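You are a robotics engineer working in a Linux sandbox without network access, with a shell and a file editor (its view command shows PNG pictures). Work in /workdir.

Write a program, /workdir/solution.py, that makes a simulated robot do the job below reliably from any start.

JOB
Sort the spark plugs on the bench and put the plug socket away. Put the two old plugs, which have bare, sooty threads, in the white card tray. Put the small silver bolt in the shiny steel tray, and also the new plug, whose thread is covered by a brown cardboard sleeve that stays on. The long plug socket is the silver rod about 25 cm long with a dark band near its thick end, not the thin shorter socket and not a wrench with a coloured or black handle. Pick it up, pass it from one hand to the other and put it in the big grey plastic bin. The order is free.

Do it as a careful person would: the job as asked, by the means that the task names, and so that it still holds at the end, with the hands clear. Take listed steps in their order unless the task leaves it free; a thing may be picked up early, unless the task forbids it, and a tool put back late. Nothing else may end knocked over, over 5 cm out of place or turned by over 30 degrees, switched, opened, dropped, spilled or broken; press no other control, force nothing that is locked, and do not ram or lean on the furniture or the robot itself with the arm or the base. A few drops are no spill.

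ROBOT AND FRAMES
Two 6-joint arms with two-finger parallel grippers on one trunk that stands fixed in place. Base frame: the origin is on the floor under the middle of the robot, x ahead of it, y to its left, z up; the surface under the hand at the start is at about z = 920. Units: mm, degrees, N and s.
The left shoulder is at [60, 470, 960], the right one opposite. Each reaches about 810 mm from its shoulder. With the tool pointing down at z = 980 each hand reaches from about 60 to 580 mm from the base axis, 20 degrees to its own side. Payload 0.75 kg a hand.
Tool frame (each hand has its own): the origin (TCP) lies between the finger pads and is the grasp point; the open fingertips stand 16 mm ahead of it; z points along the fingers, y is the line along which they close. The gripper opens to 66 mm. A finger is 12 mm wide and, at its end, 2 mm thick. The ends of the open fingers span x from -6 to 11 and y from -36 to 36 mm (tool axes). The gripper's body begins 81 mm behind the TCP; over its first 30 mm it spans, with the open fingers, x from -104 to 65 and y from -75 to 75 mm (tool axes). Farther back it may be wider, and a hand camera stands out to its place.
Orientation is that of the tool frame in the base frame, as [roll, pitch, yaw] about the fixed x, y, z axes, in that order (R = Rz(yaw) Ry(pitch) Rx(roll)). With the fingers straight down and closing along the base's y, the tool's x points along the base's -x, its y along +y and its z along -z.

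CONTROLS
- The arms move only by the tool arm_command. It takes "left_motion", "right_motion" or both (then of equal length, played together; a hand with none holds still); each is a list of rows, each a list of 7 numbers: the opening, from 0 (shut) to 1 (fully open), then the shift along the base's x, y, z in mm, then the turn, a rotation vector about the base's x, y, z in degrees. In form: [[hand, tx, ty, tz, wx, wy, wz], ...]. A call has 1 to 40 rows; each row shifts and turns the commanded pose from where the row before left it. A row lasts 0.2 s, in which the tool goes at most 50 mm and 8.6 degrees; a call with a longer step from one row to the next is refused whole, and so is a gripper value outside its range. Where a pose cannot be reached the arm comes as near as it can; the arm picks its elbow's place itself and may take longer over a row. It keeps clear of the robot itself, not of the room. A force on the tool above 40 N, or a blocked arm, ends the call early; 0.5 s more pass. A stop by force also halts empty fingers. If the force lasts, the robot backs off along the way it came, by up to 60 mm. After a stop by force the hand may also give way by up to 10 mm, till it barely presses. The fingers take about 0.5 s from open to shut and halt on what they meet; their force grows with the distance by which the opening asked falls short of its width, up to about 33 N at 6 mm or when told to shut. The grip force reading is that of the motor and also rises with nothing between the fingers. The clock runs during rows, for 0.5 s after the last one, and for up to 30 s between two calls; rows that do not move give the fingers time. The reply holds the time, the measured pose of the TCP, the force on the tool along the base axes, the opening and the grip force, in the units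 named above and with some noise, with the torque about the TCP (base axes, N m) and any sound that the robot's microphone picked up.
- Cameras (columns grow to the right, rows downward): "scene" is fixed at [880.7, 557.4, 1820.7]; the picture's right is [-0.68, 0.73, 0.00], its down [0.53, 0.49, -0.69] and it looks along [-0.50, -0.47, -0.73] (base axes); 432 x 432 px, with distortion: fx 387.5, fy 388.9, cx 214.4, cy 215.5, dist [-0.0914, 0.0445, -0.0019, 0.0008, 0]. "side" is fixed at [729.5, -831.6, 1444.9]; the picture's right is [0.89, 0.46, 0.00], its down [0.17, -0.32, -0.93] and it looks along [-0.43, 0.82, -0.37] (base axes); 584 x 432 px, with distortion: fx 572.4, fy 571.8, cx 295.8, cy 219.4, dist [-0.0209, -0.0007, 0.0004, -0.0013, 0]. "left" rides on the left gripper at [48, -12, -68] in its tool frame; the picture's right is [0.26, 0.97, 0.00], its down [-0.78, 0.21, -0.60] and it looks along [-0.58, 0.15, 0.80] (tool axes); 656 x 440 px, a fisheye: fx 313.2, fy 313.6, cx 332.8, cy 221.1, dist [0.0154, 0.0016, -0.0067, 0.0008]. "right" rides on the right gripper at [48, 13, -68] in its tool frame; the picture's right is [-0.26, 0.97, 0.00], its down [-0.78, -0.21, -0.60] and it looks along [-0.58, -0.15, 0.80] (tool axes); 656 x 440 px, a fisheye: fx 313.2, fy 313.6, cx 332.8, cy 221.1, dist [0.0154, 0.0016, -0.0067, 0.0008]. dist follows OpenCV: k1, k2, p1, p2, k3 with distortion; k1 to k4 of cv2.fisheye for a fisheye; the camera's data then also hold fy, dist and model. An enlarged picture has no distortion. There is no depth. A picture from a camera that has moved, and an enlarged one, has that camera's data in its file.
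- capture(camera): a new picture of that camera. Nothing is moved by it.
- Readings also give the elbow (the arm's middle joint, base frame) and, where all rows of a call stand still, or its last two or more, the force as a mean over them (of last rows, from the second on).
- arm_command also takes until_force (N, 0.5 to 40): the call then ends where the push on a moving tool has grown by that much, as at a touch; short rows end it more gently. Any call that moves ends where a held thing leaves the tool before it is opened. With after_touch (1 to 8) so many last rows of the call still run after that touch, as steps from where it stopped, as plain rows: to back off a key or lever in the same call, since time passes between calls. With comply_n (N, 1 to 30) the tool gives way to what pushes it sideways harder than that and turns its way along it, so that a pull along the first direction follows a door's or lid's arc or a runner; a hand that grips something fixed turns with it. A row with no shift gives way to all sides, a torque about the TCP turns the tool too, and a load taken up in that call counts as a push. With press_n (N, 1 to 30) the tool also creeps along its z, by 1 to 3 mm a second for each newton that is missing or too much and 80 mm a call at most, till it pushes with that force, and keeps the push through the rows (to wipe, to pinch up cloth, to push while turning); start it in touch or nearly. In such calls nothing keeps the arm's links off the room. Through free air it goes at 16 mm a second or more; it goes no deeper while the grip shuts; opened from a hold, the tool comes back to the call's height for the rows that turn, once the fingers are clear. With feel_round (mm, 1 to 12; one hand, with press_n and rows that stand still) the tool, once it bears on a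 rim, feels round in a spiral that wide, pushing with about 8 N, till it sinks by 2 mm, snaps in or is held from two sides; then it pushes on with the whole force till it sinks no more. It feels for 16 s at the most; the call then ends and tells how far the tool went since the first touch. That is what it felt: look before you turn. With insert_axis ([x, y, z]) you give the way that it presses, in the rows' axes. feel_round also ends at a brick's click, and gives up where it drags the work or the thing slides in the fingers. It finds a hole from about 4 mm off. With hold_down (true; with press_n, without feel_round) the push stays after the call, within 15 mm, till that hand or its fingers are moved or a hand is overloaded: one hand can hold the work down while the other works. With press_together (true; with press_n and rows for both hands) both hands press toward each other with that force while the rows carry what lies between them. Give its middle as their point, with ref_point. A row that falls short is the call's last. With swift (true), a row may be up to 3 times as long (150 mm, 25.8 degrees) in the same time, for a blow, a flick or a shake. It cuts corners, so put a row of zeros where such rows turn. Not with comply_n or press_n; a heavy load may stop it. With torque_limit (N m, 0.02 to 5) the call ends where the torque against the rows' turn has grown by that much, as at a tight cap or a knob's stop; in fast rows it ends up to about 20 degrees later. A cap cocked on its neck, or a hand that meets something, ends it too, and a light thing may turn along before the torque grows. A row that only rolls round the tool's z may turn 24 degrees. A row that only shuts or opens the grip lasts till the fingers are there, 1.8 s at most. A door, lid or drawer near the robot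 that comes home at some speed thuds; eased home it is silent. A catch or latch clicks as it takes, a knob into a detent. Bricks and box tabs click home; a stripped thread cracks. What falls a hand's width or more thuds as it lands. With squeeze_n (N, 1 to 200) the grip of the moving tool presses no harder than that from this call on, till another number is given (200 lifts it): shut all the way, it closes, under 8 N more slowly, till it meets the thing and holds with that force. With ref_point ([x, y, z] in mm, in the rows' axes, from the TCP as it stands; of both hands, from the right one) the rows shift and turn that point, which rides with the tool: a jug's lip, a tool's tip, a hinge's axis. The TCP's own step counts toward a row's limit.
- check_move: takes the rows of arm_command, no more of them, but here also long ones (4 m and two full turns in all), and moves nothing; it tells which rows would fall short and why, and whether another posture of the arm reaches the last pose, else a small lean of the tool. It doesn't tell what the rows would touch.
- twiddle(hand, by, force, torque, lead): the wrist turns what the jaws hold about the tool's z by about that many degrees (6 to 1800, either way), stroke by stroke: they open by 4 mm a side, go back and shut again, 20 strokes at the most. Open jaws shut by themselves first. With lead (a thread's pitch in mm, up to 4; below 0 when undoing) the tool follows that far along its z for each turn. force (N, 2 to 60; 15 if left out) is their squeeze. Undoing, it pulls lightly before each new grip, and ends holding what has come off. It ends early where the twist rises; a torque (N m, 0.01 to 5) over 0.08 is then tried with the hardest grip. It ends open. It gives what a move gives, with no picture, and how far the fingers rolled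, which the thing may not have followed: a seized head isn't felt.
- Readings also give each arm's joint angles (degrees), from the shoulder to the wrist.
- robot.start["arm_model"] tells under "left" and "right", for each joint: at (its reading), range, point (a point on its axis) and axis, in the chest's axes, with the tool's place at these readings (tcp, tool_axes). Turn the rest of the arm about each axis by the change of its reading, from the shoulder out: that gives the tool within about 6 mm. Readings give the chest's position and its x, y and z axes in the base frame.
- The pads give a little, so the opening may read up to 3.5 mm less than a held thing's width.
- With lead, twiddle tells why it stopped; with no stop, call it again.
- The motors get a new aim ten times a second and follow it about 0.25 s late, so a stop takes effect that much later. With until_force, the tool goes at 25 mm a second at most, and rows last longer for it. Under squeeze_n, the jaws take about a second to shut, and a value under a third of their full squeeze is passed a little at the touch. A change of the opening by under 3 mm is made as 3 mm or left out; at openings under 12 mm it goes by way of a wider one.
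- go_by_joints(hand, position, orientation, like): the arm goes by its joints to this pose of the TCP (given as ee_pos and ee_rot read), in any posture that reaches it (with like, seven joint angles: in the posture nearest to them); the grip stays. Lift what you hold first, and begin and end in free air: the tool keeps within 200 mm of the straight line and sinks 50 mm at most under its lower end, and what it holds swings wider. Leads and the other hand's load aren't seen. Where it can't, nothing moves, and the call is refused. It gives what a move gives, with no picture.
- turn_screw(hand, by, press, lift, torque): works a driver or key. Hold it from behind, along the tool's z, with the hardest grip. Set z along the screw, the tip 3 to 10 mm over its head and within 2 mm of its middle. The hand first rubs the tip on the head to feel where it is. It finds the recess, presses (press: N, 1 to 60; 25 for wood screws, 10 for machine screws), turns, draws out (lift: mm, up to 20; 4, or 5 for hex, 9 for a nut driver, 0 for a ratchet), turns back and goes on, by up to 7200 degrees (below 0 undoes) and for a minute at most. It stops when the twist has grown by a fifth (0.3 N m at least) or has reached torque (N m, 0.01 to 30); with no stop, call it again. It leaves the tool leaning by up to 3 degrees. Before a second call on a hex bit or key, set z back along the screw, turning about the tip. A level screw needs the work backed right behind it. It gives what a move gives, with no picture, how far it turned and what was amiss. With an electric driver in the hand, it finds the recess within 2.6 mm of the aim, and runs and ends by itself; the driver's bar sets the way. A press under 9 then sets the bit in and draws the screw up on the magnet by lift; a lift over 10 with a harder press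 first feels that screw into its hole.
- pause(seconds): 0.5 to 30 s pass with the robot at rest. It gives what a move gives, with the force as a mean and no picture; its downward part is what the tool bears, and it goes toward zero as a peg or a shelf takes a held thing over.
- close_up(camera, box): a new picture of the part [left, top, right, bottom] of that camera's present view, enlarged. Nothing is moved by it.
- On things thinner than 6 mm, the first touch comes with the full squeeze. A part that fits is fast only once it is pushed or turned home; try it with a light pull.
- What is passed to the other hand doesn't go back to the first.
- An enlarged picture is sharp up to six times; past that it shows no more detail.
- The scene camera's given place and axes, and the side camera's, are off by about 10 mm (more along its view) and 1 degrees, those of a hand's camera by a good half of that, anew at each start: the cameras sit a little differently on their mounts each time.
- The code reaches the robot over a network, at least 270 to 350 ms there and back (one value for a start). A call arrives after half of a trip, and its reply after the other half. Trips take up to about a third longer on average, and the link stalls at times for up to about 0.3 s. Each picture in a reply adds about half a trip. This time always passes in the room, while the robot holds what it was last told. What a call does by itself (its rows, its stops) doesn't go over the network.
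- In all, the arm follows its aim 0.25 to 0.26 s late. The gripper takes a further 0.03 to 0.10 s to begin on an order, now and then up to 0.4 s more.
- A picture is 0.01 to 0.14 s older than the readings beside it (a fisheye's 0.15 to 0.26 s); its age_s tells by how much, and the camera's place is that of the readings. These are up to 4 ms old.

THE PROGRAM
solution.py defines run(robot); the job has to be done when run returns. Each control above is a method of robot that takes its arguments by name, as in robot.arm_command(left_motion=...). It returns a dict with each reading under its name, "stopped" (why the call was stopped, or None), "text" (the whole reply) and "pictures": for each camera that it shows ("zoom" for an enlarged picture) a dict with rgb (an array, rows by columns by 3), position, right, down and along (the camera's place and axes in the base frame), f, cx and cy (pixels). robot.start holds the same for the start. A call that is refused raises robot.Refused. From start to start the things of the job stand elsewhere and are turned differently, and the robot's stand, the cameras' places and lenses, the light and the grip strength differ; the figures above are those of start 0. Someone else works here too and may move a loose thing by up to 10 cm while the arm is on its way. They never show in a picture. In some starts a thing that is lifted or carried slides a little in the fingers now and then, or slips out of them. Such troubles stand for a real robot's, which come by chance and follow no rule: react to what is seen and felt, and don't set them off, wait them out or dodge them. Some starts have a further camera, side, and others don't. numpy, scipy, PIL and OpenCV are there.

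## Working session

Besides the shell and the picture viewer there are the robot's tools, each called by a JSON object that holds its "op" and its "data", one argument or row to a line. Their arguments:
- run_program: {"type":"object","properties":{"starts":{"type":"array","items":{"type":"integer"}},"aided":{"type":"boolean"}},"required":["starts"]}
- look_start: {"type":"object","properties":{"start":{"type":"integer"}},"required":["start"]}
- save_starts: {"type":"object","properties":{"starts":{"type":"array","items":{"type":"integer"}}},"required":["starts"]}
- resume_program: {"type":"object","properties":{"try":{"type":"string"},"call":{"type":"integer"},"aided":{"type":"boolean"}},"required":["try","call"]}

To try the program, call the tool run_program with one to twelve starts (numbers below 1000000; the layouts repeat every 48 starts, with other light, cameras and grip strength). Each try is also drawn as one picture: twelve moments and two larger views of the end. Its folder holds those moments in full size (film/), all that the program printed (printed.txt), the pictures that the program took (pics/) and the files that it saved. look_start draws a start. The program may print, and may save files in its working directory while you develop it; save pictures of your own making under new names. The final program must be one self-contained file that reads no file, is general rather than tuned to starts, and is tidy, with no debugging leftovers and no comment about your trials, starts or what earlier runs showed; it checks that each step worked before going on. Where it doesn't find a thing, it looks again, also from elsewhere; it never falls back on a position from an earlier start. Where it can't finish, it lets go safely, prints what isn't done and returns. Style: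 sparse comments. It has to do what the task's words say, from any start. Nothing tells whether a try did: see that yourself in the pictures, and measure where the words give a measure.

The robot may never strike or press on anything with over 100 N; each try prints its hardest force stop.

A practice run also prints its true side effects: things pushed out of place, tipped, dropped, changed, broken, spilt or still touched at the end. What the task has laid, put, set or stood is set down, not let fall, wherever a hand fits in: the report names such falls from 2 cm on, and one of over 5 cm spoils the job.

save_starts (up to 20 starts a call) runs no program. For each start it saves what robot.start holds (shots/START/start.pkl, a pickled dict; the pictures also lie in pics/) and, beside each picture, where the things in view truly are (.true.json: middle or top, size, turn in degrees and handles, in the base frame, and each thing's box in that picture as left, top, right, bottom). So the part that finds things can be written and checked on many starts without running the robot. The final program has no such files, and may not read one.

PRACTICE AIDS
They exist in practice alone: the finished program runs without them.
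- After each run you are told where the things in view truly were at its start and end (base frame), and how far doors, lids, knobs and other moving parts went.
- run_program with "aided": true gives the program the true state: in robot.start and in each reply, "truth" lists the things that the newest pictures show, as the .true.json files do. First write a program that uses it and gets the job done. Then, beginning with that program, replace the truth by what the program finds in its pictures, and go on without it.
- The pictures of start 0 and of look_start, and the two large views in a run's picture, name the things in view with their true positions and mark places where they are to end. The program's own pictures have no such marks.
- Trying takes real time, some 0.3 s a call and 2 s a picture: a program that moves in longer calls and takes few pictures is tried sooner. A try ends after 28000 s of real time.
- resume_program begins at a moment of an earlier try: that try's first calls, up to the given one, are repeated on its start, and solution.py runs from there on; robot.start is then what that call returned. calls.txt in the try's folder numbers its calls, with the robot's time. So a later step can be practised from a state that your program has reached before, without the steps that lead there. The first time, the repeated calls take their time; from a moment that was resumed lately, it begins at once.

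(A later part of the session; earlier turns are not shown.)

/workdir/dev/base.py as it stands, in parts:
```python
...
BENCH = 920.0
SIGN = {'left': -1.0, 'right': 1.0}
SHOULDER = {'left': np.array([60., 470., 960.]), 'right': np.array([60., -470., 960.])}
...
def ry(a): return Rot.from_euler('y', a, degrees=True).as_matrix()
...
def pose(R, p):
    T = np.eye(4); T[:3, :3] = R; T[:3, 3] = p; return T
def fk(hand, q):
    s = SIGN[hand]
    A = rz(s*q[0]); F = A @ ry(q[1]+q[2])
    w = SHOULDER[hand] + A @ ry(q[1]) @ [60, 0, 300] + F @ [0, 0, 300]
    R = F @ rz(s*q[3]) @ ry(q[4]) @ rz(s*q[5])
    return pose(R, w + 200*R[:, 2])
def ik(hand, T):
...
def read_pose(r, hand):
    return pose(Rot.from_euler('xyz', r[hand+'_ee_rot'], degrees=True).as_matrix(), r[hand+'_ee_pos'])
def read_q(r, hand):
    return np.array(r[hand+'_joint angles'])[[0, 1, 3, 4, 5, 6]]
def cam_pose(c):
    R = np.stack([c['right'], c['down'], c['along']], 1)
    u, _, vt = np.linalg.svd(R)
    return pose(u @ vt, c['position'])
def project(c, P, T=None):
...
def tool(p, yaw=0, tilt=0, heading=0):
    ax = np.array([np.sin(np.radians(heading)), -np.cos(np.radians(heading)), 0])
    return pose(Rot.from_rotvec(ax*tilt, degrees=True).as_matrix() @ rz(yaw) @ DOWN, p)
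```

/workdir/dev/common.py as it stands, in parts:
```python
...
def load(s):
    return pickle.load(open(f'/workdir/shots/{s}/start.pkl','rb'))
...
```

{"op": "run_program", "data": {
  "starts": [0,2,8],
  "aided": true
}}

```text
start 0: the program ran to its end; ended at 134 s after 78 calls; force stops 0; side effects: none; picture: runs/004_start0/film.png
truly, at the start (base frame, mm): old number 1 spark plug middle [365.0, 101.0, 927.0], turned -90.0 degrees; white card tray middle [554.0, 67.0, 935.0], turned -85.0 degrees; old number 2 spark plug middle [385.0, 31.0, 927.0], turned -90.0 degrees; coil bolt middle [415.0, 184.0, 925.0], turned -90.0 degrees; steel parts tray middle [558.0, 302.0, 932.0], turned -96.0 degrees; new spark plug middle [365.0, 252.0, 927.0], turned -87.0 degrees; long spark plug socket middle [429.0, 425.0, 929.0], turned 0.0 degrees; parts bin middle [429.0, -225.0, 982.0], turned 174.0 degrees; cardboard plug sleeve middle [397.0, 251.0, 929.0], turned -87.0 degrees; number 2 plug box middle [610.0, -470.0, 932.0], turned 80.0 degrees; end flap middle [621.0, -408.0, 947.0], turned to 100.0 degrees (shut 0.0, open 170.0); cardboard plug sleeve middle [614.0, -304.0, 927.0], turned -150.0 degrees; end flap middle [669.0, -403.0, 953.0], turned to 130.0 degrees (shut 0.0, open 170.0); cardboard plug sleeve middle [573.0, -230.0, 927.0], turned -80.0 degrees
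truly, at the end (base frame, mm): old number 1 spark plug middle [365.0, 101.0, 927.0], turned -90.0 degrees; white card tray middle [554.0, 67.0, 935.0], turned -85.0 degrees; old number 2 spark plug middle [385.0, 31.0, 927.0], turned -90.0 degrees; coil bolt middle [415.0, 184.0, 925.0], turned -90.0 degrees; steel parts tray middle [558.0, 302.0, 932.0], turned -96.0 degrees; new spark plug middle [365.0, 252.0, 927.0], turned -87.0 degrees; long spark plug socket middle [429.0, 425.0, 929.0], turned 0.0 degrees; parts bin middle [375.0, -297.0, 982.0], turned 175.0 degrees; cardboard plug sleeve middle [397.0, 251.0, 929.0], turned -87.0 degrees; number 2 plug box middle [610.0, -470.0, 932.0], turned 80.0 degrees; end flap middle [621.0, -408.0, 947.0], turned to 100.0 degrees (shut 0.0, open 170.0)
truly, parts that move: end flap turns from 0 (shut) to 170 (open) degrees: 100 at the start, 100 to 100 on the way, 100 at the end; end flap turns from 0 (shut) to 170 (open) degrees: 130 at the start, 130 to 130 on the way, 130 at the end; end flap turns from 0 (shut) to 170 (open) degrees: 0 at the start, 0 to 0 on the way, 0 at the end; end flap turns from 0 (shut) to 170 (open) degrees: 100 at the start, 100 to 100 on the way, 100 at the end
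4 -7.7] [0.4 0.8 0.2] None [17.6, -2.8, 3.1] [ 0.3  1.3 -0.1 -0.5 -0.4  0.5]
left [ 407.    8. 1099.] [-1.8  4.3 -5.1] [1.3 0.2 0.4] None [-15.1, 17.3, -9.1] [ 0.1 -0.4  1.3 -1.   0.1  0.5]
left [ 431.   21. 1090.] [-0.1  2.6 -4. ] [ 0.6 -0.   0.3] None [-18.5, 27.3, -15.8] [ 0.  -0.6  1.9 -0.5 -0.8  0.3]
left [ 389.  325. 1098.] [ 0.9 -2.1 -6.8] [0.6 1.  0.1] None [11.5, -10.7, 7.6] [ 0.1  1.1 -0.1  0.1  0.1  0. ]
left [ 358.   76. 1090.] [-2.9  2.5 -3.5] [0.1 0.1 0.3] None [-16.4, 22.3, -15.5] [ 0.1 -1.2  2.9  0.  -1.4  0.4]
left [ 361.  365. 1094.] [ 0.5  3.1 -3.6] [0.  0.9 0.1] None [14.4, -2.0, 7.3] [-0.7  0.6  0.   0.3  0.5 -0.5]
right [ 573. -433. 1156.] [-1.9  0.9 -6.3] [-0.7  0.7 -0.1] None [-17.6, -3.4, -9.6] [ 0.4 -0.1  1.4 -0.6 -0.3  0.4]
right [ 495. -422. 1138.] [  5.5   0.5 -11.3] [0.3 1.4 0.3] None [15.5, 2.9, 6.3] [-0.4  1.7 -0.3  0.7 -0.  -0.7]
right [ 446. -383. 1140.] [ 2.7 -1.5 -9.8] [-0.1  1.5  0.1] None [13.5, 3.1, 8.3] [-0.5  1.2  0.1  0.5  0.2 -0.6]
right [ 421. -208. 1135.] [-0.5 -0.8 -0.3] [-0.  -0.   0.1] None [-9.5, -8.4, -10.2] [-0.  -0.   0.1 -0.  -0.1 -0.1]
right [ 358. -487. 1122.] [ 3.8  1.1 -1.5] [-0.5  0.6  0.4] None [10.1, 0.9, 6.1] [ 0.4  1.1 -0.6 -0.4  0.2 -0.1]
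right [ 504. -311. 1140.] [-1.6  0.4 -2.1] [-0.1  0.1 -0.4] None [-19.8, -9.1, -15.1] [ 0.1 -0.4  1.1 -0.1 -0.5  0.5]
right [ 506. -494. 1146.] [  4.5  -0.2 -12.5] [ 0.1  1.6 -0. ] None [16.4, -4.0, 8.0] [ 0.2  1.6  0.1 -0.3 -0.   0.1]
right [ 357. -491. 1116.] [ 1.9 -0.2 -2.9] [-0.6  0.8 -0.3] None [11.6, -0.9, 5.1] [ 0.5  1.  -0.3 -0.7  0.4  0.5]
right [ 487. -320. 1131.] [-0.7 -3.  -2.9] [ 0.4  0.5 -0.4] None [-14.0, -1.1, -9.3] [-0.6 -0.   0.6  0.6 -0.  -0.2]
right [ 521. -282. 1157.] [-0.6 -1.3 -3.3] [-0.1  0.3  0.3] None [-13.5, -6.9, -9.7] [-0.2 -0.1  0.7  0.3 -0.3 -0.5]
right [ 542. -342. 1114.] [-1.1 -2.1  0.6] [-0.1 -0.1 -0.2] None [-6.0, -0.8, 0.3] [-0.2 -0.3  0.2 -0.1 -0.1 -0.1]
right [ 409.  -68. 1113.] [-1.9 -2.3 -4.4] [-1.2  0.6 -0.2] None [-8.4, -14.5, -9.1] [ 0.1  0.2  0.2 -0.2  0.8 -0. ]
right [ 475. -252. 1102.] [-1.4  0.3 -2.7] [ 0.2  0.4 -0.1] None [-16.2, -8.9, -9.5] [-0.  -0.1  0.7  0.4 -0.3  0.2]
right [ 488. -190. 1160.] [ 2.1 -1.  -2. ] [-0.   0.7  0. ] None [3.8, 4.3, 7.3] [-0.4  0.6 -0.7  0.5  0.4 -0.6]
right [ 519. -398. 1129.] [ 3.8  0.6 -7.7] [-0.3  0.9 -0.1] None [12.8, 0.9, 10.0] [ 0.1  1.2 -0.5 -0.3  0.1  0.1]
right [ 369. -142. 1134.] [ 0.4 -1.9 -2.4] [-0.7  0.1 -0.2] None [-9.4, -12.2, -10.0] [-0.   0.2  0.2 -0.4  0.2  0.1]

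start 2: the program ran to its end; ended at 137 s after 77 calls; force stops 0; side effects: none; picture: runs/004_start2/film.png
truly, at the start (base frame, mm): old number 1 spark plug middle [465.0, 1.0, 927.0], turned -90.0 degrees; white card tray middle [629.0, -33.0, 935.0], turned -79.0 degrees; old number 2 spark plug middle [485.0, -69.0, 927.0], turned -90.0 degrees; coil bolt middle [515.0, 84.0, 925.0], turned -90.0 degrees; steel parts tray middle [647.0, 305.0, 932.0], turned -102.0 degrees; new spark plug middle [465.0, 152.0, 927.0], turned -87.0 degrees; long spark plug socket middle [529.0, 325.0, 929.0], turned 0.0 degrees; parts bin middle [550.0, -220.0, 982.0], turned -90.0 degrees; cardboard plug sleeve middle [497.0, 151.0, 929.0], turned -87.0 degrees
truly, at the end (base frame, mm): old number 1 spark plug middle [465.0, 1.0, 927.0], turned -90.0 degrees; white card tray middle [629.0, -33.0, 935.0], turned -79.0 degrees; old number 2 spark plug middle [485.0, -69.0, 927.0], turned -90.0 degrees; coil bolt middle [515.0, 84.0, 925.0], turned -90.0 degrees; steel parts tray middle [647.0, 305.0, 932.0], turned -102.0 degrees; new spark plug middle [465.0, 152.0, 927.0], turned -87.0 degrees; long spark plug socket middle [529.0, 325.0, 929.0], turned 0.0 degrees; parts bin middle [550.0, -220.0, 982.0], turned -90.0 degrees
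truly, parts that move: end flap turns from 0 (shut) to 170 (open) degrees: 100 at the start, 100 to 100 on the way, 100 at the end; end flap turns from 0 (shut) to 170 (open) degrees: 130 at the start, 130 to 130 on the way, 130 at the end; end flap turns from 0 (shut) to 170 (open) degrees: 100 at the start, 100 to 100 on the way, 100 at the end
one [14.0, -14.9, 4.8] [-0.2  1.9  0.2  0.2  0.2 -0.3]
left [ 511.  491. 1028.] [-4.7  0.8 -3.1] [ 0.1  0.  -0.1] None [-17.3, -1.7, -7.4] [-0.1 -0.8  1.7 -0.1 -0.8 -0.1]
left [ 462.  161. 1090.] [-1.7  1.7 -2.9] [-0.3  0.3  0.4] None [-19.1, 10.5, -11.6] [-0.2 -0.7  1.6  0.3 -0.9 -0.1]
left [ 424.  291. 1059.] [  0.8  -2.5 -10.7] [ 0.5  0.9 -0.6] None [15.6, -9.8, 4.2] [ 0.3  1.   0.6  0.  -0.7 -0.3]
left [ 461.  462. 1049.] [-2.9 -0.2 -6.5] [ 0.6  1.1 -0.4] None [1.5, -0.8, -0.4] [ 0.3  0.4  0.8 -0.5  0.1 -0.1]
left [ 465.  280. 1054.] [-3.3  4.6 -2.7] [-0.4  0.3  0.3] None [-17.3, 7.7, -9.0] [-0.6 -0.8  1.9  0.5 -0.8 -0.4]
right [ 378. -490. 1152.] [-1.6 -0.7  4.5] [ 0.6 -0.2  0.1] None [-1.3, -0.6, 5.1] [-0.7 -0.1 -0.7  0.8  0.7 -0.6]
right [ 397. -169. 1158.] [1.4 3.  1. ] [-0.1  0.5  0.1] None [-19.2, -17.3, -19.6] [ 0.1  2.6 -4.8  0.3  2.5  0.2]
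right [ 414. -248. 1122.] [  3.1   5.4 -11.1] [-0.7  2.1  0.2] None [15.9, 12.6, 10.4] [ 0.2  2.3 -1.1  0.5  0.9 -0.1]
right [ 426. -494. 1130.] [-2.  -2.7  0.7] [-0.1 -0.   0.4] None [-12.7, 1.3, -10.0] [-0.4 -0.3  0.3 -0.1 -0.  -0.9]
right [ 349.  -59. 1153.] [-0.7  0.7 -0.5] [-0.2  0.3 -0. ] None [-13.1, -24.4, -18.6] [ 0.1  0.7 -0.9  0.1  0.7 -0. ]
right [ 467. -408. 1115.] [-2.5 -0.7  0.1] [ 0.1  0.2 -0.1] None [-15.1, 0.3, -10.7] [-0.1 -0.2  0.4  0.1  0.2 -0. ]
right [ 478. -147. 1133.] [ 0.8 -0.3 -3.1] [-0.5 -0.1 -0.2] None [-24.3, -16.5, -17.7] [ 0.1  0.1  0.5 -0.5 -0.3 -0. ]
right [ 399. -253. 1100.] [ 1.   2.3 -8.7] [-1.5  0.8 -0.3] None [12.1, 10.9, 5.1] [ 0.4  1.5 -0.2 -0.6  0.6  0.4]
right [ 428. -437. 1150.] [ 0.9  0.8 -0.6] [1.  0.6 0.1] None [-14.0, -0.9, -11.1] [-0.5  0.6 -0.6  1.   0.5 -0.3]
right [ 441. -236. 1111.] [ 2.2 -0.4  1.2] [0.1 0.  0.2] None [-18.3, -12.9, -13.6] [-0.2  0.5 -0.9  0.1  0.4 -0.5]
right [ 436. -339. 1151.] [ 6.2  3.4 -8.6] [-1.   1.   0.2] None [15.2, 6.8, 9.8] [ 0.5  2.  -0.8 -0.6  0.2  0. ]
right [ 475. -479. 1154.] [-2.  -0.4 -1.4] [0.7 0.7 0.3] None [-6.8, 0.7, -2.6] [-0.5  0.1 -0.1  0.9  0.6 -0.7]
right [ 386.  -41. 1105.] [-1.6 -6.  -3.1] [-1.2 -0.  -0. ] None [-9.0, -21.0, -11.1] [ 0.  -0.7  1.8 -0.4  0.1 -0.2]
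right [ 367. -143. 1114.] [ 2.  -0.9 -9.6] [-0.3  1.  -0.3] None [-7.4, -4.3, -10.2] [-0.4  0.8  0.8  0.4 -0.4 -0.2]
right [ 488.  -28. 1144.] [ 2.6 -1.7 -5.1] [-0.   0.6  0.2] None [-19.5, -23.1, -16.5] [-0.5  0.   0.9  0.8 -0.6 -0.5]
right [ 444. -146. 1119.] [  6.2   4.9 -17.9] [-1.4  0.8  0.6] None [17.2, 19.4, 9.5] [-0.1  2.2 -0.  -0.2 -0.8 -0.6]

start 8: the program ran to its end; ended at 140 s after 79 calls; force stops 0; side effects: none; picture: runs/004_start8/film.png
truly, at the start (base frame, mm): old number 1 spark plug middle [415.0, -49.0, 927.0], turned -90.0 degrees; white card tray middle [581.0, -29.0, 935.0], turned -158.0 degrees; old number 2 spark plug middle [435.0, -119.0, 927.0], turned -90.0 degrees; coil bolt middle [465.0, 34.0, 925.0], turned -90.0 degrees; steel parts tray middle [575.0, 168.0, 932.0], turned 97.0 degrees; new spark plug middle [415.0, 102.0, 927.0], turned -87.0 degrees; long spark plug socket middle [479.0, 275.0, 929.0], turned 0.0 degrees; parts bin middle [432.0, -319.0, 982.0], turned 144.0 degrees; cardboard plug sleeve middle [623.0, -380.0, 927.0], turned -80.0 degrees; cardboard plug sleeve middle [664.0, -454.0, 927.0], turned -150.0 degrees; end flap middle [671.0, -558.0, 947.0], turned to 100.0 degrees (shut 0.0, open 170.0)
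truly, at the end (base frame, mm): old number 1 spark plug middle [415.0, -49.0, 927.0], turned -90.0 degrees; white card tray middle [581.0, -29.0, 935.0], turned -158.0 degrees; old number 2 spark plug middle [435.0, -119.0, 927.0], turned -90.0 degrees; coil bolt middle [465.0, 34.0, 925.0], turned -90.0 degrees; steel parts tray middle [575.0, 168.0, 932.0], turned 97.0 degrees; new spark plug middle [415.0, 102.0, 927.0], turned -87.0 degrees; long spark plug socket middle [479.0, 275.0, 929.0], turned 0.0 degrees; parts bin middle [432.0, -319.0, 982.0], turned 144.0 degrees
truly, parts that move: end flap turns from 0 (shut) to 170 (open) degrees: 100 at the start, 100 to 100 on the way, 100 at the end; end flap turns from 0 (shut) to 170 (open) degrees: 100 at the start, 100 to 100 on the way, 100 at the end; end flap turns from 0 (shut) to 170 (open) degrees: 130 at the start, 130 to 130 on the way, 130 at the end; end flap turns from 0 (shut) to 170 (open) degrees: 0 at the start, 0 to 0 on the way, 0 at the end
4.7] [ 0.2  0.2 -0.3] None [-28.5, 17.6, -13.0] [ 0.1 -0.5  1.9 -0.  -1.  -0.2]
left [ 385.   39. 1090.] [  5.9  -4.4 -21.8] [ 1.8  1.2 -0.3] None [13.8, -23.4, 8.2] [-0.5  2.8 -0.7  0.4 -0.1 -0.8]
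left [ 624.  312. 1047.] [-2.3  0.3 -7. ] [ 1.   0.5 -0.5] None [-32.1, 11.0, -13.3] [ 0.3 -0.7  2.7 -0.6 -1.2 -0.2]
left [ 536.  394. 1041.] [  2.   -2.2 -17.9] [ 1.   2.  -0.2] None [20.1, -4.0, 4.6] [ 0.5  2.2 -0.1 -0.7  0.1  0.3]
left [ 427.  274. 1014.] [  4.9  -1.2 -12.4] [1.6 1.8 0. ] None [16.5, -9.0, 1.6] [-0.   2.8 -1.4 -0.4  1.  -0.3]
left [ 410.   16. 1090.] [ 2.4  2.5 -3. ] [1.5 0.6 0.1] None [-16.5, 21.1, -13.4] [-0.3  1.4 -2.1 -0.2  2.2 -0.5]
right [ 365. -276. 1112.] [-2.9 -3.3  0.8] [-0.2  0.2 -0.2] None [-7.0, -3.8, -2.2] [-0.3 -0.5  0.3 -0.2  0.5  0.1]
right [ 460. -172. 1127.] [ 0.4 -0.5  0.2] [-0.3 -0.3  0.3] None [-8.3, -8.5, -4.7] [ 0.1  0.1 -0.1 -0.5  0.  -0.5]
right [ 546. -400. 1103.] [  2.1   2.5 -12.1] [-0.8  1.4  0.4] None [12.8, 3.5, 5.2] [ 0.4  1.3  0.2 -0.4 -0.1 -0.1]
right [ 465. -300. 1105.] [  4.6   0.3 -13.9] [-0.9  1.5 -0.4] None [18.2, 7.3, 7.6] [-0.1  1.9 -0.1 -0.1  0.   0.2]
right [ 448. -472. 1103.] [-2.9  1.7 -0.7] [ 0.8  0.6 -0. ] None [-14.6, 0.6, -9.6] [-0.2 -0.1  0.3  0.8  0.4 -0.1]
right [ 362. -449. 1123.] [ 0.7  0.9 -2.7] [0.3 1.4 0.5] None [12.1, 2.7, 8.6] [-0.4  0.9 -0.6  0.9  0.8 -1.1]
right [ 340. -460. 1157.] [-1.8  0.8 -0.7] [-0.9  0.2  0.5] None [-6.5, 1.0, -8.3] [ 0.8 -0.1  0.3 -0.9  0.1  0. ]
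right [ 601. -477. 1107.] [-3.4  2.2 -6.9] [-0.7  1.   0.1] None [-14.8, 1.7, -5.0] [ 0.5 -0.7  2.2 -0.9 -0.7 -0.1]
right [ 524. -172. 1114.] [-0.3 -0.4 -6.4] [-1.   0.3 -0.4] None [-21.8, -14.1, -13.5] [ 0.3  0.1  0.9 -0.9 -0.3  0.4]
right [ 392. -440. 1160.] [ 4.8  2.5 -6.5] [0.7 1.6 0.1] None [16.0, 2.5, 9.0] [-0.2  1.8 -0.7  0.8  0.5 -0. ]
right [ 388. -335. 1104.] [ 1.5 -0.8 -6.5] [0.  1.4 0.1] None [12.3, 3.3, 6.7] [-0.8  1.  -0.   1.1  0.4 -1.1]
right [ 402. -495. 1123.] [-2.2  0.1 -0.3] [-0.2  0.1  0.3] None [-10.6, 1.7, -9.1] [ 0.1 -0.3  0.5 -0.2 -0.  -0.3]
right [ 495. -496. 1139.] [  3.   -0.7 -10.7] [ 0.2  1.8 -0.4] None [14.4, -1.2, 6.9] [ 0.1  1.5 -0.2 -0.5  0.4  0.6]
right [ 444. -448. 1148.] [ 3.9 -0.1 -8.4] [0.4 1.7 0.1] None [14.4, 1.5, 8.0] [-0.6  1.5 -0.4  0.9  0.4 -0.7]
right [ 421. -368. 1135.] [ 3.2  1.2 -7.8] [-0.9  1.5 -0.6] None [13.3, 0.0, 8.3] [ 0.6  1.5 -0.4 -1.2  0.4  1.3]
right [ 380. -338. 1151.] [-1.2 -0.1 -2.8] [-0.1 -0.2 -0.3] None [-5.4, -5.2, -6.0] [ 0.2 -0.3  1.  -0.3 -0.7  0.6]
```

```bash
cd /workdir/dev; cat > t1.py <<'E'
from base import *; import pickle,sys
def grid(x0,x1,y0,y1,s,z=BENCH):
    X,Y=np.meshgrid(np.arange(x0,x1,s),np.arange(y0,y1,s),indexing='ij')
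    return np.stack([X,Y,np.full_like(X,z)],-1).astype(float)
def ortho(pics,G,T=None):
    acc=np.zeros(G.shape[:2]+(3,),np.float32);W=np.zeros(G.shape[:2],np.float32)
    for c in pics:
        U=project(c,G,T).astype(np.float32);h,w=c['rgb'].shape[:2]
        wt=np.clip(np.minimum(np.minimum(U[...,0],w-1-U[...,0]),np.minimum(U[...,1],h-1-U[...,1])),0,12)
        acc+=cv2.remap(c['rgb'],U[...,0],U[...,1],cv2.INTER_LINEAR)*wt[...,None];W+=wt
    return (acc/np.maximum(W,1e-6)[...,None]).astype(np.uint8),W>0
if __name__=='__main__':
    G=grid(230,800,-700,700,1.)
    out=[]
    for s in (0,8):
        L=pickle.load(open(f'../runs/004_start{s}/log.pkl','rb'))
        print(len(L['tiles']))
        out.append(ortho(L['tiles'],G)[0])
    out.append(np.hstack([ortho([L['moves'][i]['pic']],G)[0][::2,::2] for i in (0,1)]))
    cv2.imwrite('m.png',np.vstack(out)[...,::-1])
E
python3 t1.py; ls -la ../runs/004_start0/log.pkl; df -h /workdir | tail -1
```

```text
10
11
-rw-r--r-- 1 agent agent 36450890 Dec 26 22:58 ../runs/004_start0/log.pkl
/dev/vda        252G  1.7G   80G   3% /
```

View /workdir/dev/m.png

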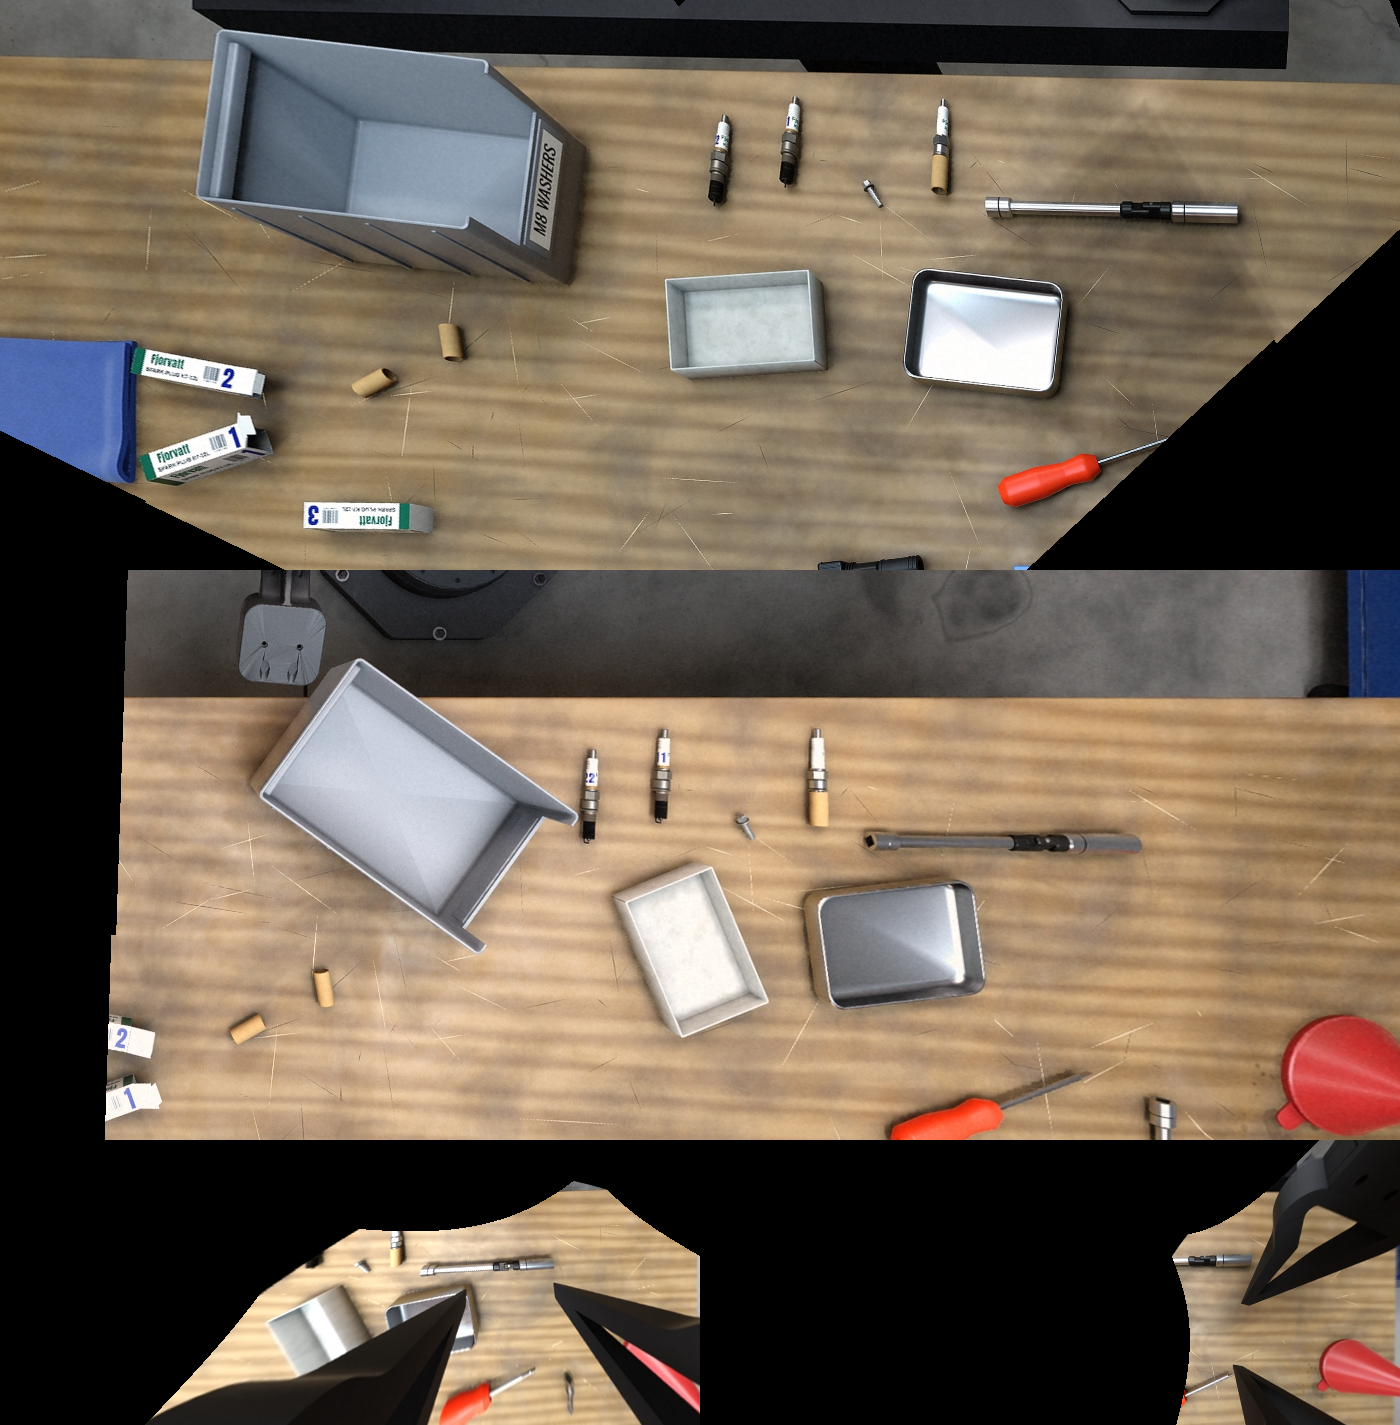

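```bash
cd /workdir/dev; cat > reg.py <<'E'
from t1 import *
import time
def blur(a,s): return cv2.GaussianBlur(a,(0,0),s)
def logs(img): return np.log(img.astype(np.float32)+6)
def wood_mask(img,valid):
    L=logs(blur(img,.8)); yel=L[...,0]-L[...,2]; red=L[...,0]-L[...,1]; lum=L.mean(-1)
    m=valid&(yel>.25)&(red>0)&(red<.6*yel)&(lum>3.9)
    if m.sum()<200: return m
    y0,r0,l0=[np.median(a[m]) for a in (yel,red,lum)]
    m=valid&(abs(yel-y0)<.42*y0)&(abs(red-r0-(yel-y0)*r0/y0)<.07)&(abs(lum-l0)<.7)
    return m
def grain(img,m,s1,s2):
    L=logs(img).mean(-1); m=m.astype(np.float32)
    f=(blur(L*m,s1)/(blur(m,s1)+1e-4)-blur(L*m,s2)/(blur(m,s2)+1e-4))*m
    return f/np.sqrt(blur(f*f,12)/(blur(m,12)+1e-4)+1e-4)
def ground_jac(g,c):
    d=g-c
    P=np.zeros((len(g),2,3)); P[:,0,0]=P[:,1,1]=1; P[:,:,2]=-d[:,:2]/d[:,2:]
    return np.concatenate([P,np.cross(d[:,None,:],P)*np.pi/180],2)
def nudge(T,x):
    return pose(Rot.from_rotvec(x[3:],degrees=True).as_matrix()@T[:3,:3],T[:3,3]+x[:3])
class Map:
    S=2.
    def __init__(s,tiles):
        s.G=grid(200,860,-900,900,s.S)
        img,v=ortho(tiles,grid(199.5,859.5,-900.5,899.5,1.))
        s.img=cv2.resize(img,None,fx=.5,fy=.5,interpolation=cv2.INTER_AREA)
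        s.m=cv2.erode(wood_mask(s.img,v[::2,::2]).astype(np.uint8),np.ones((5,5)))>0
        s.F=grain(s.img,s.m,1.,7)
    def view(s,pic,T):
        c=dict(pic,rgb=blur(pic['rgb'],1.))
        img,v=ortho([c],s.G,T)
        d=s.G-T[:3,3]; r=np.linalg.norm(d,axis=-1)
        v&=(r*r/-d[...,2]<1300)&(d@T[:3,2]>.47*r)
        m=cv2.erode(wood_mask(img,v).astype(np.uint8),np.ones((5,5)))>0
        return grain(img,m,1.,7),m,img
    def locate(s,pic,T,sig=(12,12,10,3,3,3)):
        rng=np.random.default_rng(0); sig=np.array(sig,float)
        for R in (32,8):
            F,m,_=s.view(pic,T); h=12
            Fm=np.pad(s.F,R); cen=[];surf=[]
            for i in range(h,F.shape[0]-h,h+4):
                for j in range(h,F.shape[1]-h,h+4):
                    if m[i-h:i+h,j-h:j+h].mean()>.35:
                        p=F[i-h:i+h,j-h:j+h]
                        surf.append(cv2.matchTemplate(Fm[i-h:i+h+2*R,j-h:j+h+2*R],p,cv2.TM_CCORR)/p.size); cen.append(s.G[i,j])
            if len(cen)<4: return T,0,None
            surf=np.pad(np.array(surf),((0,0),(1,1),(1,1))); J=ground_jac(np.array(cen),T[:3,3])/s.S; n=np.arange(len(cen))
            def score(X):
                u=np.clip(np.rint(np.einsum('pij,nj->npi',J,X)).astype(int)+R+1,0,2*R+2)
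                return surf[n,u[...,0],u[...,1]].sum(1)-.05*((X/sig)**2).sum(1)
            X=rng.normal(size=(12000,6))*sig
            X=X[np.argsort(-score(X))[:40]]
            for k in np.geomspace(.5,.04,12):
                Y=X[:,None]+rng.normal(size=(len(X),40,6))*sig*k; Y[:,0]=X
                X=Y[np.arange(len(X)),score(Y.reshape(-1,6)).reshape(len(X),-1).argmax(1)]
            T=nudge(T,X[score(X).argmax()]); sig=sig/3
        for it in range(5):
            F,m,img=s.view(pic,T); m&=s.m
            Fm=grain(s.img,m,1.,7); F=grain(img,m,1.,7)
            m=cv2.erode(m.astype(np.uint8),np.ones((3,3)))>0
            gx,gy=np.gradient((F+Fm)/2)
            A=np.einsum('ni,nij->nj',np.stack([gx[m],gy[m]],1)/s.S,ground_jac(s.G[m],T[:3,3]))
            r=(F-Fm)[m]; w=1/(1+r*r/.5)
            H=(A.T*w)@A
            x=np.linalg.solve(H+1e-3*np.eye(6),(A.T*w)@r)
            T=nudge(T,x*1.3)
        return T,np.corrcoef(F[m],Fm[m])[0,1],(m.sum(),np.sqrt(np.diag(np.linalg.inv(H))*10))
if __name__=='__main__':
    np.set_printoptions(suppress=True,linewidth=200)
    for s in sys.argv[1:]:
        L=pickle.load(open(f'../runs/{s}/log.pkl','rb')); M=Map(L['tiles']); res=[]
        t=time.time()
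        for mv in L['moves']:
            T0=cam_pose(mv['pic']); T,q,inf=M.locate(mv['pic'],T0)
            res.append(dict(hand=mv['hand'],T=T,T0=T0,q=q,r=mv['r'],cmd=mv['cmd'],inf=inf))
            E=T@np.linalg.inv(T0); p=read_pose(mv['r'],mv['hand'])[:,3]
            if len(sys.argv)==2: print(mv['hand'][0],np.round(p[:3]),'%.2f'%q,np.round((E@p-p)[:3],1),np.round(Rot.from_matrix(E[:3,:3]).as_rotvec(degrees=True),1),inf and (int(inf[0]),np.round(inf[1][[0,3]],2)))
        print(s,(time.time()-t)/len(res),np.round([r['q'] for r in res],2))
        pickle.dump(res,open(f'reg_{s}.pkl','wb'))
E
python3 reg.py 004_start0; python3 reg.py 004_start2 004_start8
```

```text
l [ 417.   48. 1082.] 0.93 [ -1.1 -12.6   0.8] [-3.4 -0.2  0.9] (32532, array([0.29, 0.06]))
l [ 578.  289. 1037.] 0.90 [  3.1 -15.8  -2.3] [-2.7 -2.3  0.5] (17465, array([0.61, 0.11]))
l [ 344.  405. 1025.] 0.93 [  9.2 -10.   -3.4] [-3.3 -1.7  0.4] (22064, array([0.25, 0.1 ]))
l [ 446.   98. 1089.] 0.95 [ 0.5 -9.4 -0.1] [-3.7 -0.1  0.7] (29219, array([0.26, 0.07]))
l [ 410.   92. 1086.] 0.92 [ -2.  -12.5  -5.8] [-3.7 -0.3 -0.9] (35929, array([0.25, 0.04]))
l [ 484.  219. 1019.] 0.93 [ 5.5 -7.   0.9] [-3.3 -0.6  1.5] (13246, array([0.62, 0.11]))
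l [ 373.  214. 1016.] 0.96 [ 6.4 -8.4 -2.2] [-3.3 -0.4  0.9] (13922, array([0.36, 0.11]))
l [ 392.  344. 1031.] 0.91 [ 4.5 -9.3 -4.1] [-3.9 -0.8 -0.5] (18651, array([0.31, 0.1 ]))
l [ 542.  408. 1094.] 0.93 [  5.3 -13.3  -5. ] [-2.9 -2.6  0.1] (19917, array([0.84, 0.17]))
l [ 632.  320. 1021.] 0.95 [  2.7 -10.9   0.2] [-3.3 -1.4  0.5] (15326, array([0.47, 0.12]))
l [ 444.  433. 1039.] 0.94 [ 9.3 -9.  -1.8] [-3.  -2.   0.9] (16623, array([0.33, 0.1 ]))
l [ 406.   12. 1094.] 0.95 [ -1.3 -10.3   1. ] [-3.5  0.2  1. ] (33017, array([0.25, 0.07]))
l [ 430.   24. 1086.] 0.95 [-3.3 -9.4 -2.5] [-3.8  0.  -0.6] (26176, array([0.24, 0.08]))
l [ 390.  323. 1092.] 0.92 [ 3.9 -8.8 -5.2] [-4.  -0.7 -0.9] (22836, array([0.27, 0.11]))
l [ 355.   79. 1086.] 0.95 [ 2.3 -7.2 -3.5] [-3.4  0.2  0.1] (28871, array([0.26, 0.07]))
l [ 362.  368. 1091.] 0.93 [11.1 -7.  -1.9] [-3.  -1.2  1.2] (28359, array([0.35, 0.08]))
r [ 571. -432. 1149.] 0.85 [ 2.8 24.7 -0.4] [ 2.3 -1.7 -0.9] (11114, array([1.54, 0.33]))
r [ 501. -421. 1126.] 0.95 [ -1.6 -12.    1.8] [ 2.4 -0.9 -1.6] (18554, array([0.63, 0.15]))
r [ 449. -385. 1130.] 0.92 [-1.  -6.6  3. ] [ 2.4 -0.9 -2.1] (14704, array([0.67, 0.13]))
r [ 420. -208. 1134.] 0.95 [ 0.2 -1.   1.5] [ 2.6  0.2 -2.1] (28196, array([0.51, 0.07]))
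r [ 362. -486. 1120.] 0.93 [ 1.4 -9.9 -0.2] [ 2.3 -1.5 -1.4] (18691, array([0.51, 0.13]))
r [ 503. -311. 1138.] 0.95 [ 0.4 -7.7 -1.5] [ 2.1 -0.8 -1.6] (26491, array([0.46, 0.09]))
r [ 511. -494. 1134.] 0.96 [ -0.4 -14.7   7.9] [ 1.8 -1.1 -2.4] (18905, array([0.53, 0.14]))
r [ 359. -491. 1113.] 0.95 [  2.1 -10.9  -1.5] [ 1.8 -2.  -1.8] (15588, array([0.5 , 0.17]))
r [ 486. -323. 1128.] 0.96 [-1.5 -8.6  4.8] [ 2.1 -0.5 -2.7] (21468, array([0.8 , 0.14]))
r [ 521. -283. 1154.] 0.96 [  1.1 -11.7   4.4] [ 2.9 -0.4 -1.2] (29162, array([0.44, 0.08]))
r [ 541. -344. 1114.] 0.96 [  1.5 -13.2   4.8] [ 2.7 -1.  -1.8] (25157, array([0.46, 0.08]))
r [ 408.  -70. 1108.] 0.92 [ 6.4 -8.8 -0.9] [ 2.5  0.5 -1.7] (33643, array([0.31, 0.08]))
r [ 474. -252. 1099.] 0.92 [ 1.9 -5.8 -0.5] [ 2.4 -0.4 -1.9] (33523, array([0.29, 0.08]))
r [ 490. -191. 1158.] 0.92 [ 1.  -6.3 -4.6] [ 2.5  0.  -1. ] (34262, array([0.38, 0.08]))
r [ 523. -398. 1121.] 0.94 [  2.4 -12.    4.4] [ 2.2 -0.9 -2. ] (30968, array([0.52, 0.08]))
r [ 370. -144. 1132.] 0.91 [ 4.8 -3.6  2.4] [ 2.6  0.5 -2. ] (30280, array([0.3, 0.1]))
004_start0 0.6596515253186226 [0.93 0.9  0.93 0.95 0.92 0.93 0.96 0.91 0.93 0.95 0.94 0.95 0.95 0.92 0.95 0.93 0.85 0.95 0.92 0.95 0.93 0.95 0.96 0.95 0.96 0.96 0.96 0.92 0.92 0.92 0.94 0.91]
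004_start2 0.612565889954567 [0.96 0.98 0.98 0.93 0.98 0.97 0.97 0.98 0.97 0.96 0.96 0.98 0.97 0.97 0.98 0.95 0.89 0.94 0.89 0.79 0.94 0.92 0.96 0.97 0.91 0.95 0.92 0.91 0.96 0.93 0.94 0.96]
004_start8 0.6432845741510391 [0.96 0.96 0.94 0.97 0.96 0.98 0.94 0.97 0.95 0.96 0.97 0.96 0.98 0.96 0.97 0.97 0.94 0.95 0.92 0.94 0.93 0.87 0.91 0.96 0.96 0.93 0.9  0.93 0.94 0.93 0.92 0.92]
```

```bash
cd /workdir/dev; cat > fit1.py <<'E'
from base import *; import pickle,sys
from scipy.optimize import least_squares
np.set_printoptions(suppress=True,linewidth=200,precision=2)
def rv(x): return Rot.from_rotvec(x,degrees=True).as_matrix()
def grav(hand,q):
    def U(q):
        T=fk(hand,q); w=T[:3,3]-200*T[:3,2]; e=(ry(q[1])@[60,0,300])[2]
        return (1.0*e+1.0*(w[2]-960)+0.8*(w[2]-960+100*T[2,2]))*9.81e-3
    return np.array([(U(q+np.eye(6)[i]*.1)-U(q))/np.radians(.1) for i in range(6)])
def run(s,use,verbose=False):
    R=[r for r in pickle.load(open(f'reg_{s}.pkl','rb')) if r['q']>.86]
    for r in R:
        r['Q']=read_q(r['r'],r['hand']); r['g']=grav(r['hand'],r['Q']); r['X']=np.linalg.inv(fk(r['hand'],r['Q']))@r['T0']
        r['lag']=np.tanh((r['Q']-ik(r['hand'],r['cmd']))/.3)
    blocks={'W':np.r_[20,20,10,1,1,1,.01,.01,.01,.01]}
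    for h in SIGN:
        blocks.update({'X'+h:np.r_[5,5,5,.6,.6,.6],'dq'+h:np.full(6,2.),'g'+h:np.r_[.01,.2,.3,1,1,.01],'B'+h:np.r_[10,10,10,3,3,3],'lag'+h:np.full(6,.5),'Tl'+h:np.r_[3,3,3,3,3,3],'Tw'+h:np.r_[3,3,3]})
    blocks={k:v for k,v in blocks.items() if k.replace('left','').replace('right','') in use}
    sig=np.concatenate(list(blocks.values()))
    def unpack(x):
        d={};i=0
        for k,v in blocks.items(): d[k]=x[i:i+len(v)]*v;i+=len(v)
        return d
    def res(x):
        P=unpack(x);out=[]
        for r in R:
            h=r['hand'];g=lambda k,n=6:P.get(k+h,np.zeros(n))
            T=fk(h,r['Q']+g('dq')-g('g')*r['g']+g('lag')*r['lag'])
            T=T@pose(rv(g('Tl')[3:]),g('Tl')[:3]); T[:3,:3]=rv(g('Tw',3))@T[:3,:3]
            b=g('B');B=pose(rv(b[3:]),b[:3]+SHOULDER[h]-rv(b[3:])@SHOULDER[h])
            T=B@T@r['X']@pose(rv(g('X')[3:]),g('X')[:3])
            w=P['W'];c=np.array([450,0,920.]);p=T[:3,3]-c
            p=p*(1+w[6])+[w[7]*p[0]+w[8]*p[1],w[8]*p[0]-w[7]*p[1],0]
            T=pose(rv(w[3:6])@T[:3,:3],rv(w[3:6])@p+c+w[:3])
            out.append(np.r_[T[:3,3]-r['T'][:3,3],Rot.from_matrix(T[:3,:3]@r['T'][:3,:3].T).as_rotvec(degrees=True)])
        return np.array(out)
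    f=lambda x:np.r_[(res(x)/[1.5,1.5,1.5,.4,.4,.4]).ravel(),x]
    o=least_squares(f,np.zeros(len(sig)),max_nfev=6)
    print(s,use,np.sqrt((res(o.x)**2).mean(0)),round(o.cost))
    if verbose:
        for k,v in unpack(o.x).items(): print('   ',k,v)
for s in ('004_start0','004_start2','004_start8'):
    for use in (['W','X','dq'],['W','X','dq','g'],['W','X','dq','g','lag'],['W','X','Tw','Tl'],['W','X','dq','g','B']): run(s,use)
    run(s,['W','X','dq','g','lag','B','Tl'],True)
E
python3 fit1.py
```

```text
004_start0 ['W', 'X', 'dq'] [0.84 1.49 1.11 0.13 0.16 0.2 ] 41
004_start0 ['W', 'X', 'dq', 'g'] [0.87 1.42 1.08 0.13 0.18 0.2 ] 40
004_start0 ['W', 'X', 'dq', 'g', 'lag'] [0.79 1.32 1.1  0.13 0.19 0.18] 38
004_start0 ['W', 'X', 'Tw', 'Tl'] [1.39 1.97 1.87 0.3  0.66 0.57] 150
004_start0 ['W', 'X', 'dq', 'g', 'B'] [0.75 1.18 1.08 0.14 0.16 0.19] 34
004_start0 ['W', 'X', 'dq', 'g', 'lag', 'B', 'Tl'] [0.75 1.14 1.04 0.14 0.17 0.19] 32
    W [-2.13 -6.28 -0.27 -0.23 -0.04 -0.58 -0.01 -0.01 -0.    0.  ]
    Xleft [ 1.92 -1.12 -1.33  0.03  0.03 -0.04]
    dqleft [ 0.03 -0.08  0.02  1.73 -1.99  0.42]
    gleft [ 0.   -0.01 -0.03 -0.08  0.15  0.  ]
    Bleft [ 3.32  1.9  -2.09  0.21 -0.02 -0.07]
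    lagleft [-0.    0.01  0.06 -0.03 -0.05 -0.03]
    Tlleft [ 0.77  0.49 -0.12  0.67 -0.25 -0.95]
    Xright [ 2.57 -0.08  3.42  0.    0.04  0.  ]
    dqright [-0.39  0.64 -0.45  1.87 -1.54  0.2 ]
    gright [-0.   -0.02  0.05  0.24  0.35 -0.  ]
    Bright [-3.83 -3.48  1.82  0.22 -0.4  -0.87]
    lagright [ 0.05 -0.01 -0.08  0.09 -0.1   0.09]
    Tlright [-0.94  0.7   1.03 -0.25  0.15  0.44]
004_start2 ['W', 'X', 'dq'] [0.3  0.58 0.61 0.09 0.07 0.07] 12
004_start2 ['W', 'X', 'dq', 'g'] [0.3  0.55 0.59 0.08 0.07 0.07] 12
004_start2 ['W', 'X', 'dq', 'g', 'lag'] [0.29 0.52 0.57 0.08 0.07 0.07] 11
004_start2 ['W', 'X', 'Tw', 'Tl'] [0.33 0.88 0.55 0.1  0.1  0.12] 15
004_start2 ['W', 'X', 'dq', 'g', 'B'] [0.26 0.51 0.54 0.07 0.06 0.07] 10
004_start2 ['W', 'X', 'dq', 'g', 'lag', 'B', 'Tl'] [0.25 0.47 0.51 0.07 0.06 0.07] 9
    W [  3.92 -16.81   0.54  -0.07   0.04   0.3   -0.01  -0.     0.    -0.  ]
    Xleft [-0.07  5.17 -5.25 -0.1   0.03 -0.05]
    dqleft [-0.01 -0.71  0.22  0.16 -0.34  0.61]
    gleft [0.   0.01 0.05 0.03 0.04 0.  ]
    Bleft [ 0.38 -1.18 -0.35 -0.03  0.23  0.02]
    lagleft [ 0.   -0.02 -0.03  0.03  0.01 -0.  ]
    Tlleft [-0.37  0.09 -2.63  0.09  0.33 -1.37]
    Xright [ 4.09 -0.22  2.95 -0.01  0.06  0.02]
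    dqright [ 0.    0.42 -0.11  0.24 -0.54  0.38]
    gright [-0.    0.01  0.02 -0.1  -0.06  0.  ]
    Bright [ 0.55 -3.    0.88  0.1  -0.24  0.  ]
    lagright [ 0.02  0.02  0.04 -0.03  0.08  0.05]
    Tlright [-0.94  1.27  0.9   0.35 -0.15  0.85]
004_start8 ['W', 'X', 'dq'] [0.76 1.21 0.89 0.08 0.08 0.14] 33
004_start8 ['W', 'X', 'dq', 'g'] [0.75 1.18 0.78 0.07 0.09 0.14] 32
004_start8 ['W', 'X', 'dq', 'g', 'lag'] [0.68 1.14 0.75 0.08 0.09 0.14] 30
004_start8 ['W', 'X', 'Tw', 'Tl'] [1.7  2.43 1.82 0.59 0.24 0.45] 153
004_start8 ['W', 'X', 'dq', 'g', 'B'] [0.65 0.7  0.68 0.09 0.08 0.16] 23
004_start8 ['W', 'X', 'dq', 'g', 'lag', 'B', 'Tl'] [0.58 0.67 0.64 0.09 0.08 0.15] 19
    W [10.82  8.48 -0.57  0.45 -0.08 -0.31  0.02 -0.    0.   -0.  ]
    Xleft [-1.83 -0.52 -2.72 -0.01 -0.09  0.05]
    dqleft [ 0.02  0.87 -0.02 -1.43 -1.33 -0.77]
    gleft [ 0.   -0.02  0.07  0.15 -0.01  0.  ]
    Bleft [ 2.46 -0.88  3.03 -0.31 -0.52 -0.04]
    lagleft [ 0.02  0.03 -0.01  0.07 -0.07 -0.15]
    Tlleft [ 0.54 -0.77 -0.68  0.01 -0.03  1.74]
    Xright [ 2.96 -0.28  3.7   0.03 -0.01  0.09]
    dqright [ 0.11  0.39  0.04 -0.59 -2.83  1.25]
    gright [ 0.   -0.03 -0.17 -0.21  0.19  0.  ]
    Bright [ 0.29  3.06 -3.63 -0.46  0.    0.24]
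    lagright [-0.03 -0.02  0.04 -0.02 -0.04  0.03]
    Tlright [-1.    0.82  1.14  0.08  0.56  2.82]
```

```bash
cd /workdir/dev; cat > collect2.py <<'E'

import pickle
def run(robot):
    st = robot.start
    log = {'start': st, 'views': [], 'fing': []}
    cmd = {h: read_pose(st, h) for h in SIGN}
    def move(h, T, g=1.0, step=35):
        d = T[:3, 3] - cmd[h][:3, 3]
        w = Rot.from_matrix(T[:3, :3] @ cmd[h][:3, :3].T).as_rotvec(degrees=True)
        n = int(max(1, np.ceil(np.linalg.norm(d)/step), np.ceil(np.linalg.norm(w)/7)))
        rows = [[g, *(d/n), *(w/n)]]*n + [[g, 0, 0, 0, 0, 0, 0]]*5
        r = robot.arm_command(**{h+'_motion': [[float(v) for v in x] for x in rows]})
        cmd[h] = T; r.pop('truth', None)
        return r
    h = 'left'
    for g in (1, .75, .5, .35, .25, .15, 0):
        r = move(h, tool([400, 600, 1050]), g)
        log['fing'].append((r, robot.capture(camera=h)['pictures'][h]))
        print(g, r['left_grip_width'], r['left_grasp_force'], end='; ')
    c = st['pictures']['side']
    for yaw, g in ((10, 1), (10, .25), (100, .25), (100, 1), (-80, .25), (-170, .25), (55, .25)):
        if yaw < -100 or yaw == 55: move(h, tool([380, 400, 1100], -60), g)
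        r = move(h, tool([380, 400, 1100], yaw + 12), g)
        u = project(c, [380, 400, 1200])
        log['views'].append((r, robot.close_up(camera='side', box=[int(u[0]-130), max(0, int(u[1]-96)), int(u[0]+130), int(u[1]+96)])['pictures']['zoom']))
    move(h, tool([300, 470, 1200]))
    for cam in ('scene', 'side'):
        u = project(st['pictures'][cam], [550, -220, 980]); k = 62 if cam == 'scene' else 70
        log['bin'+cam] = robot.close_up(camera=cam, box=[int(max(0, u[0]-k)), int(u[1]-k), int(u[0]+k), int(u[1]+k)])['pictures']['zoom']
    pickle.dump(log, open('log.pkl', 'wb'))
E
cat base.py collect2.py > ../solution.py
```

```text
(no output)
```

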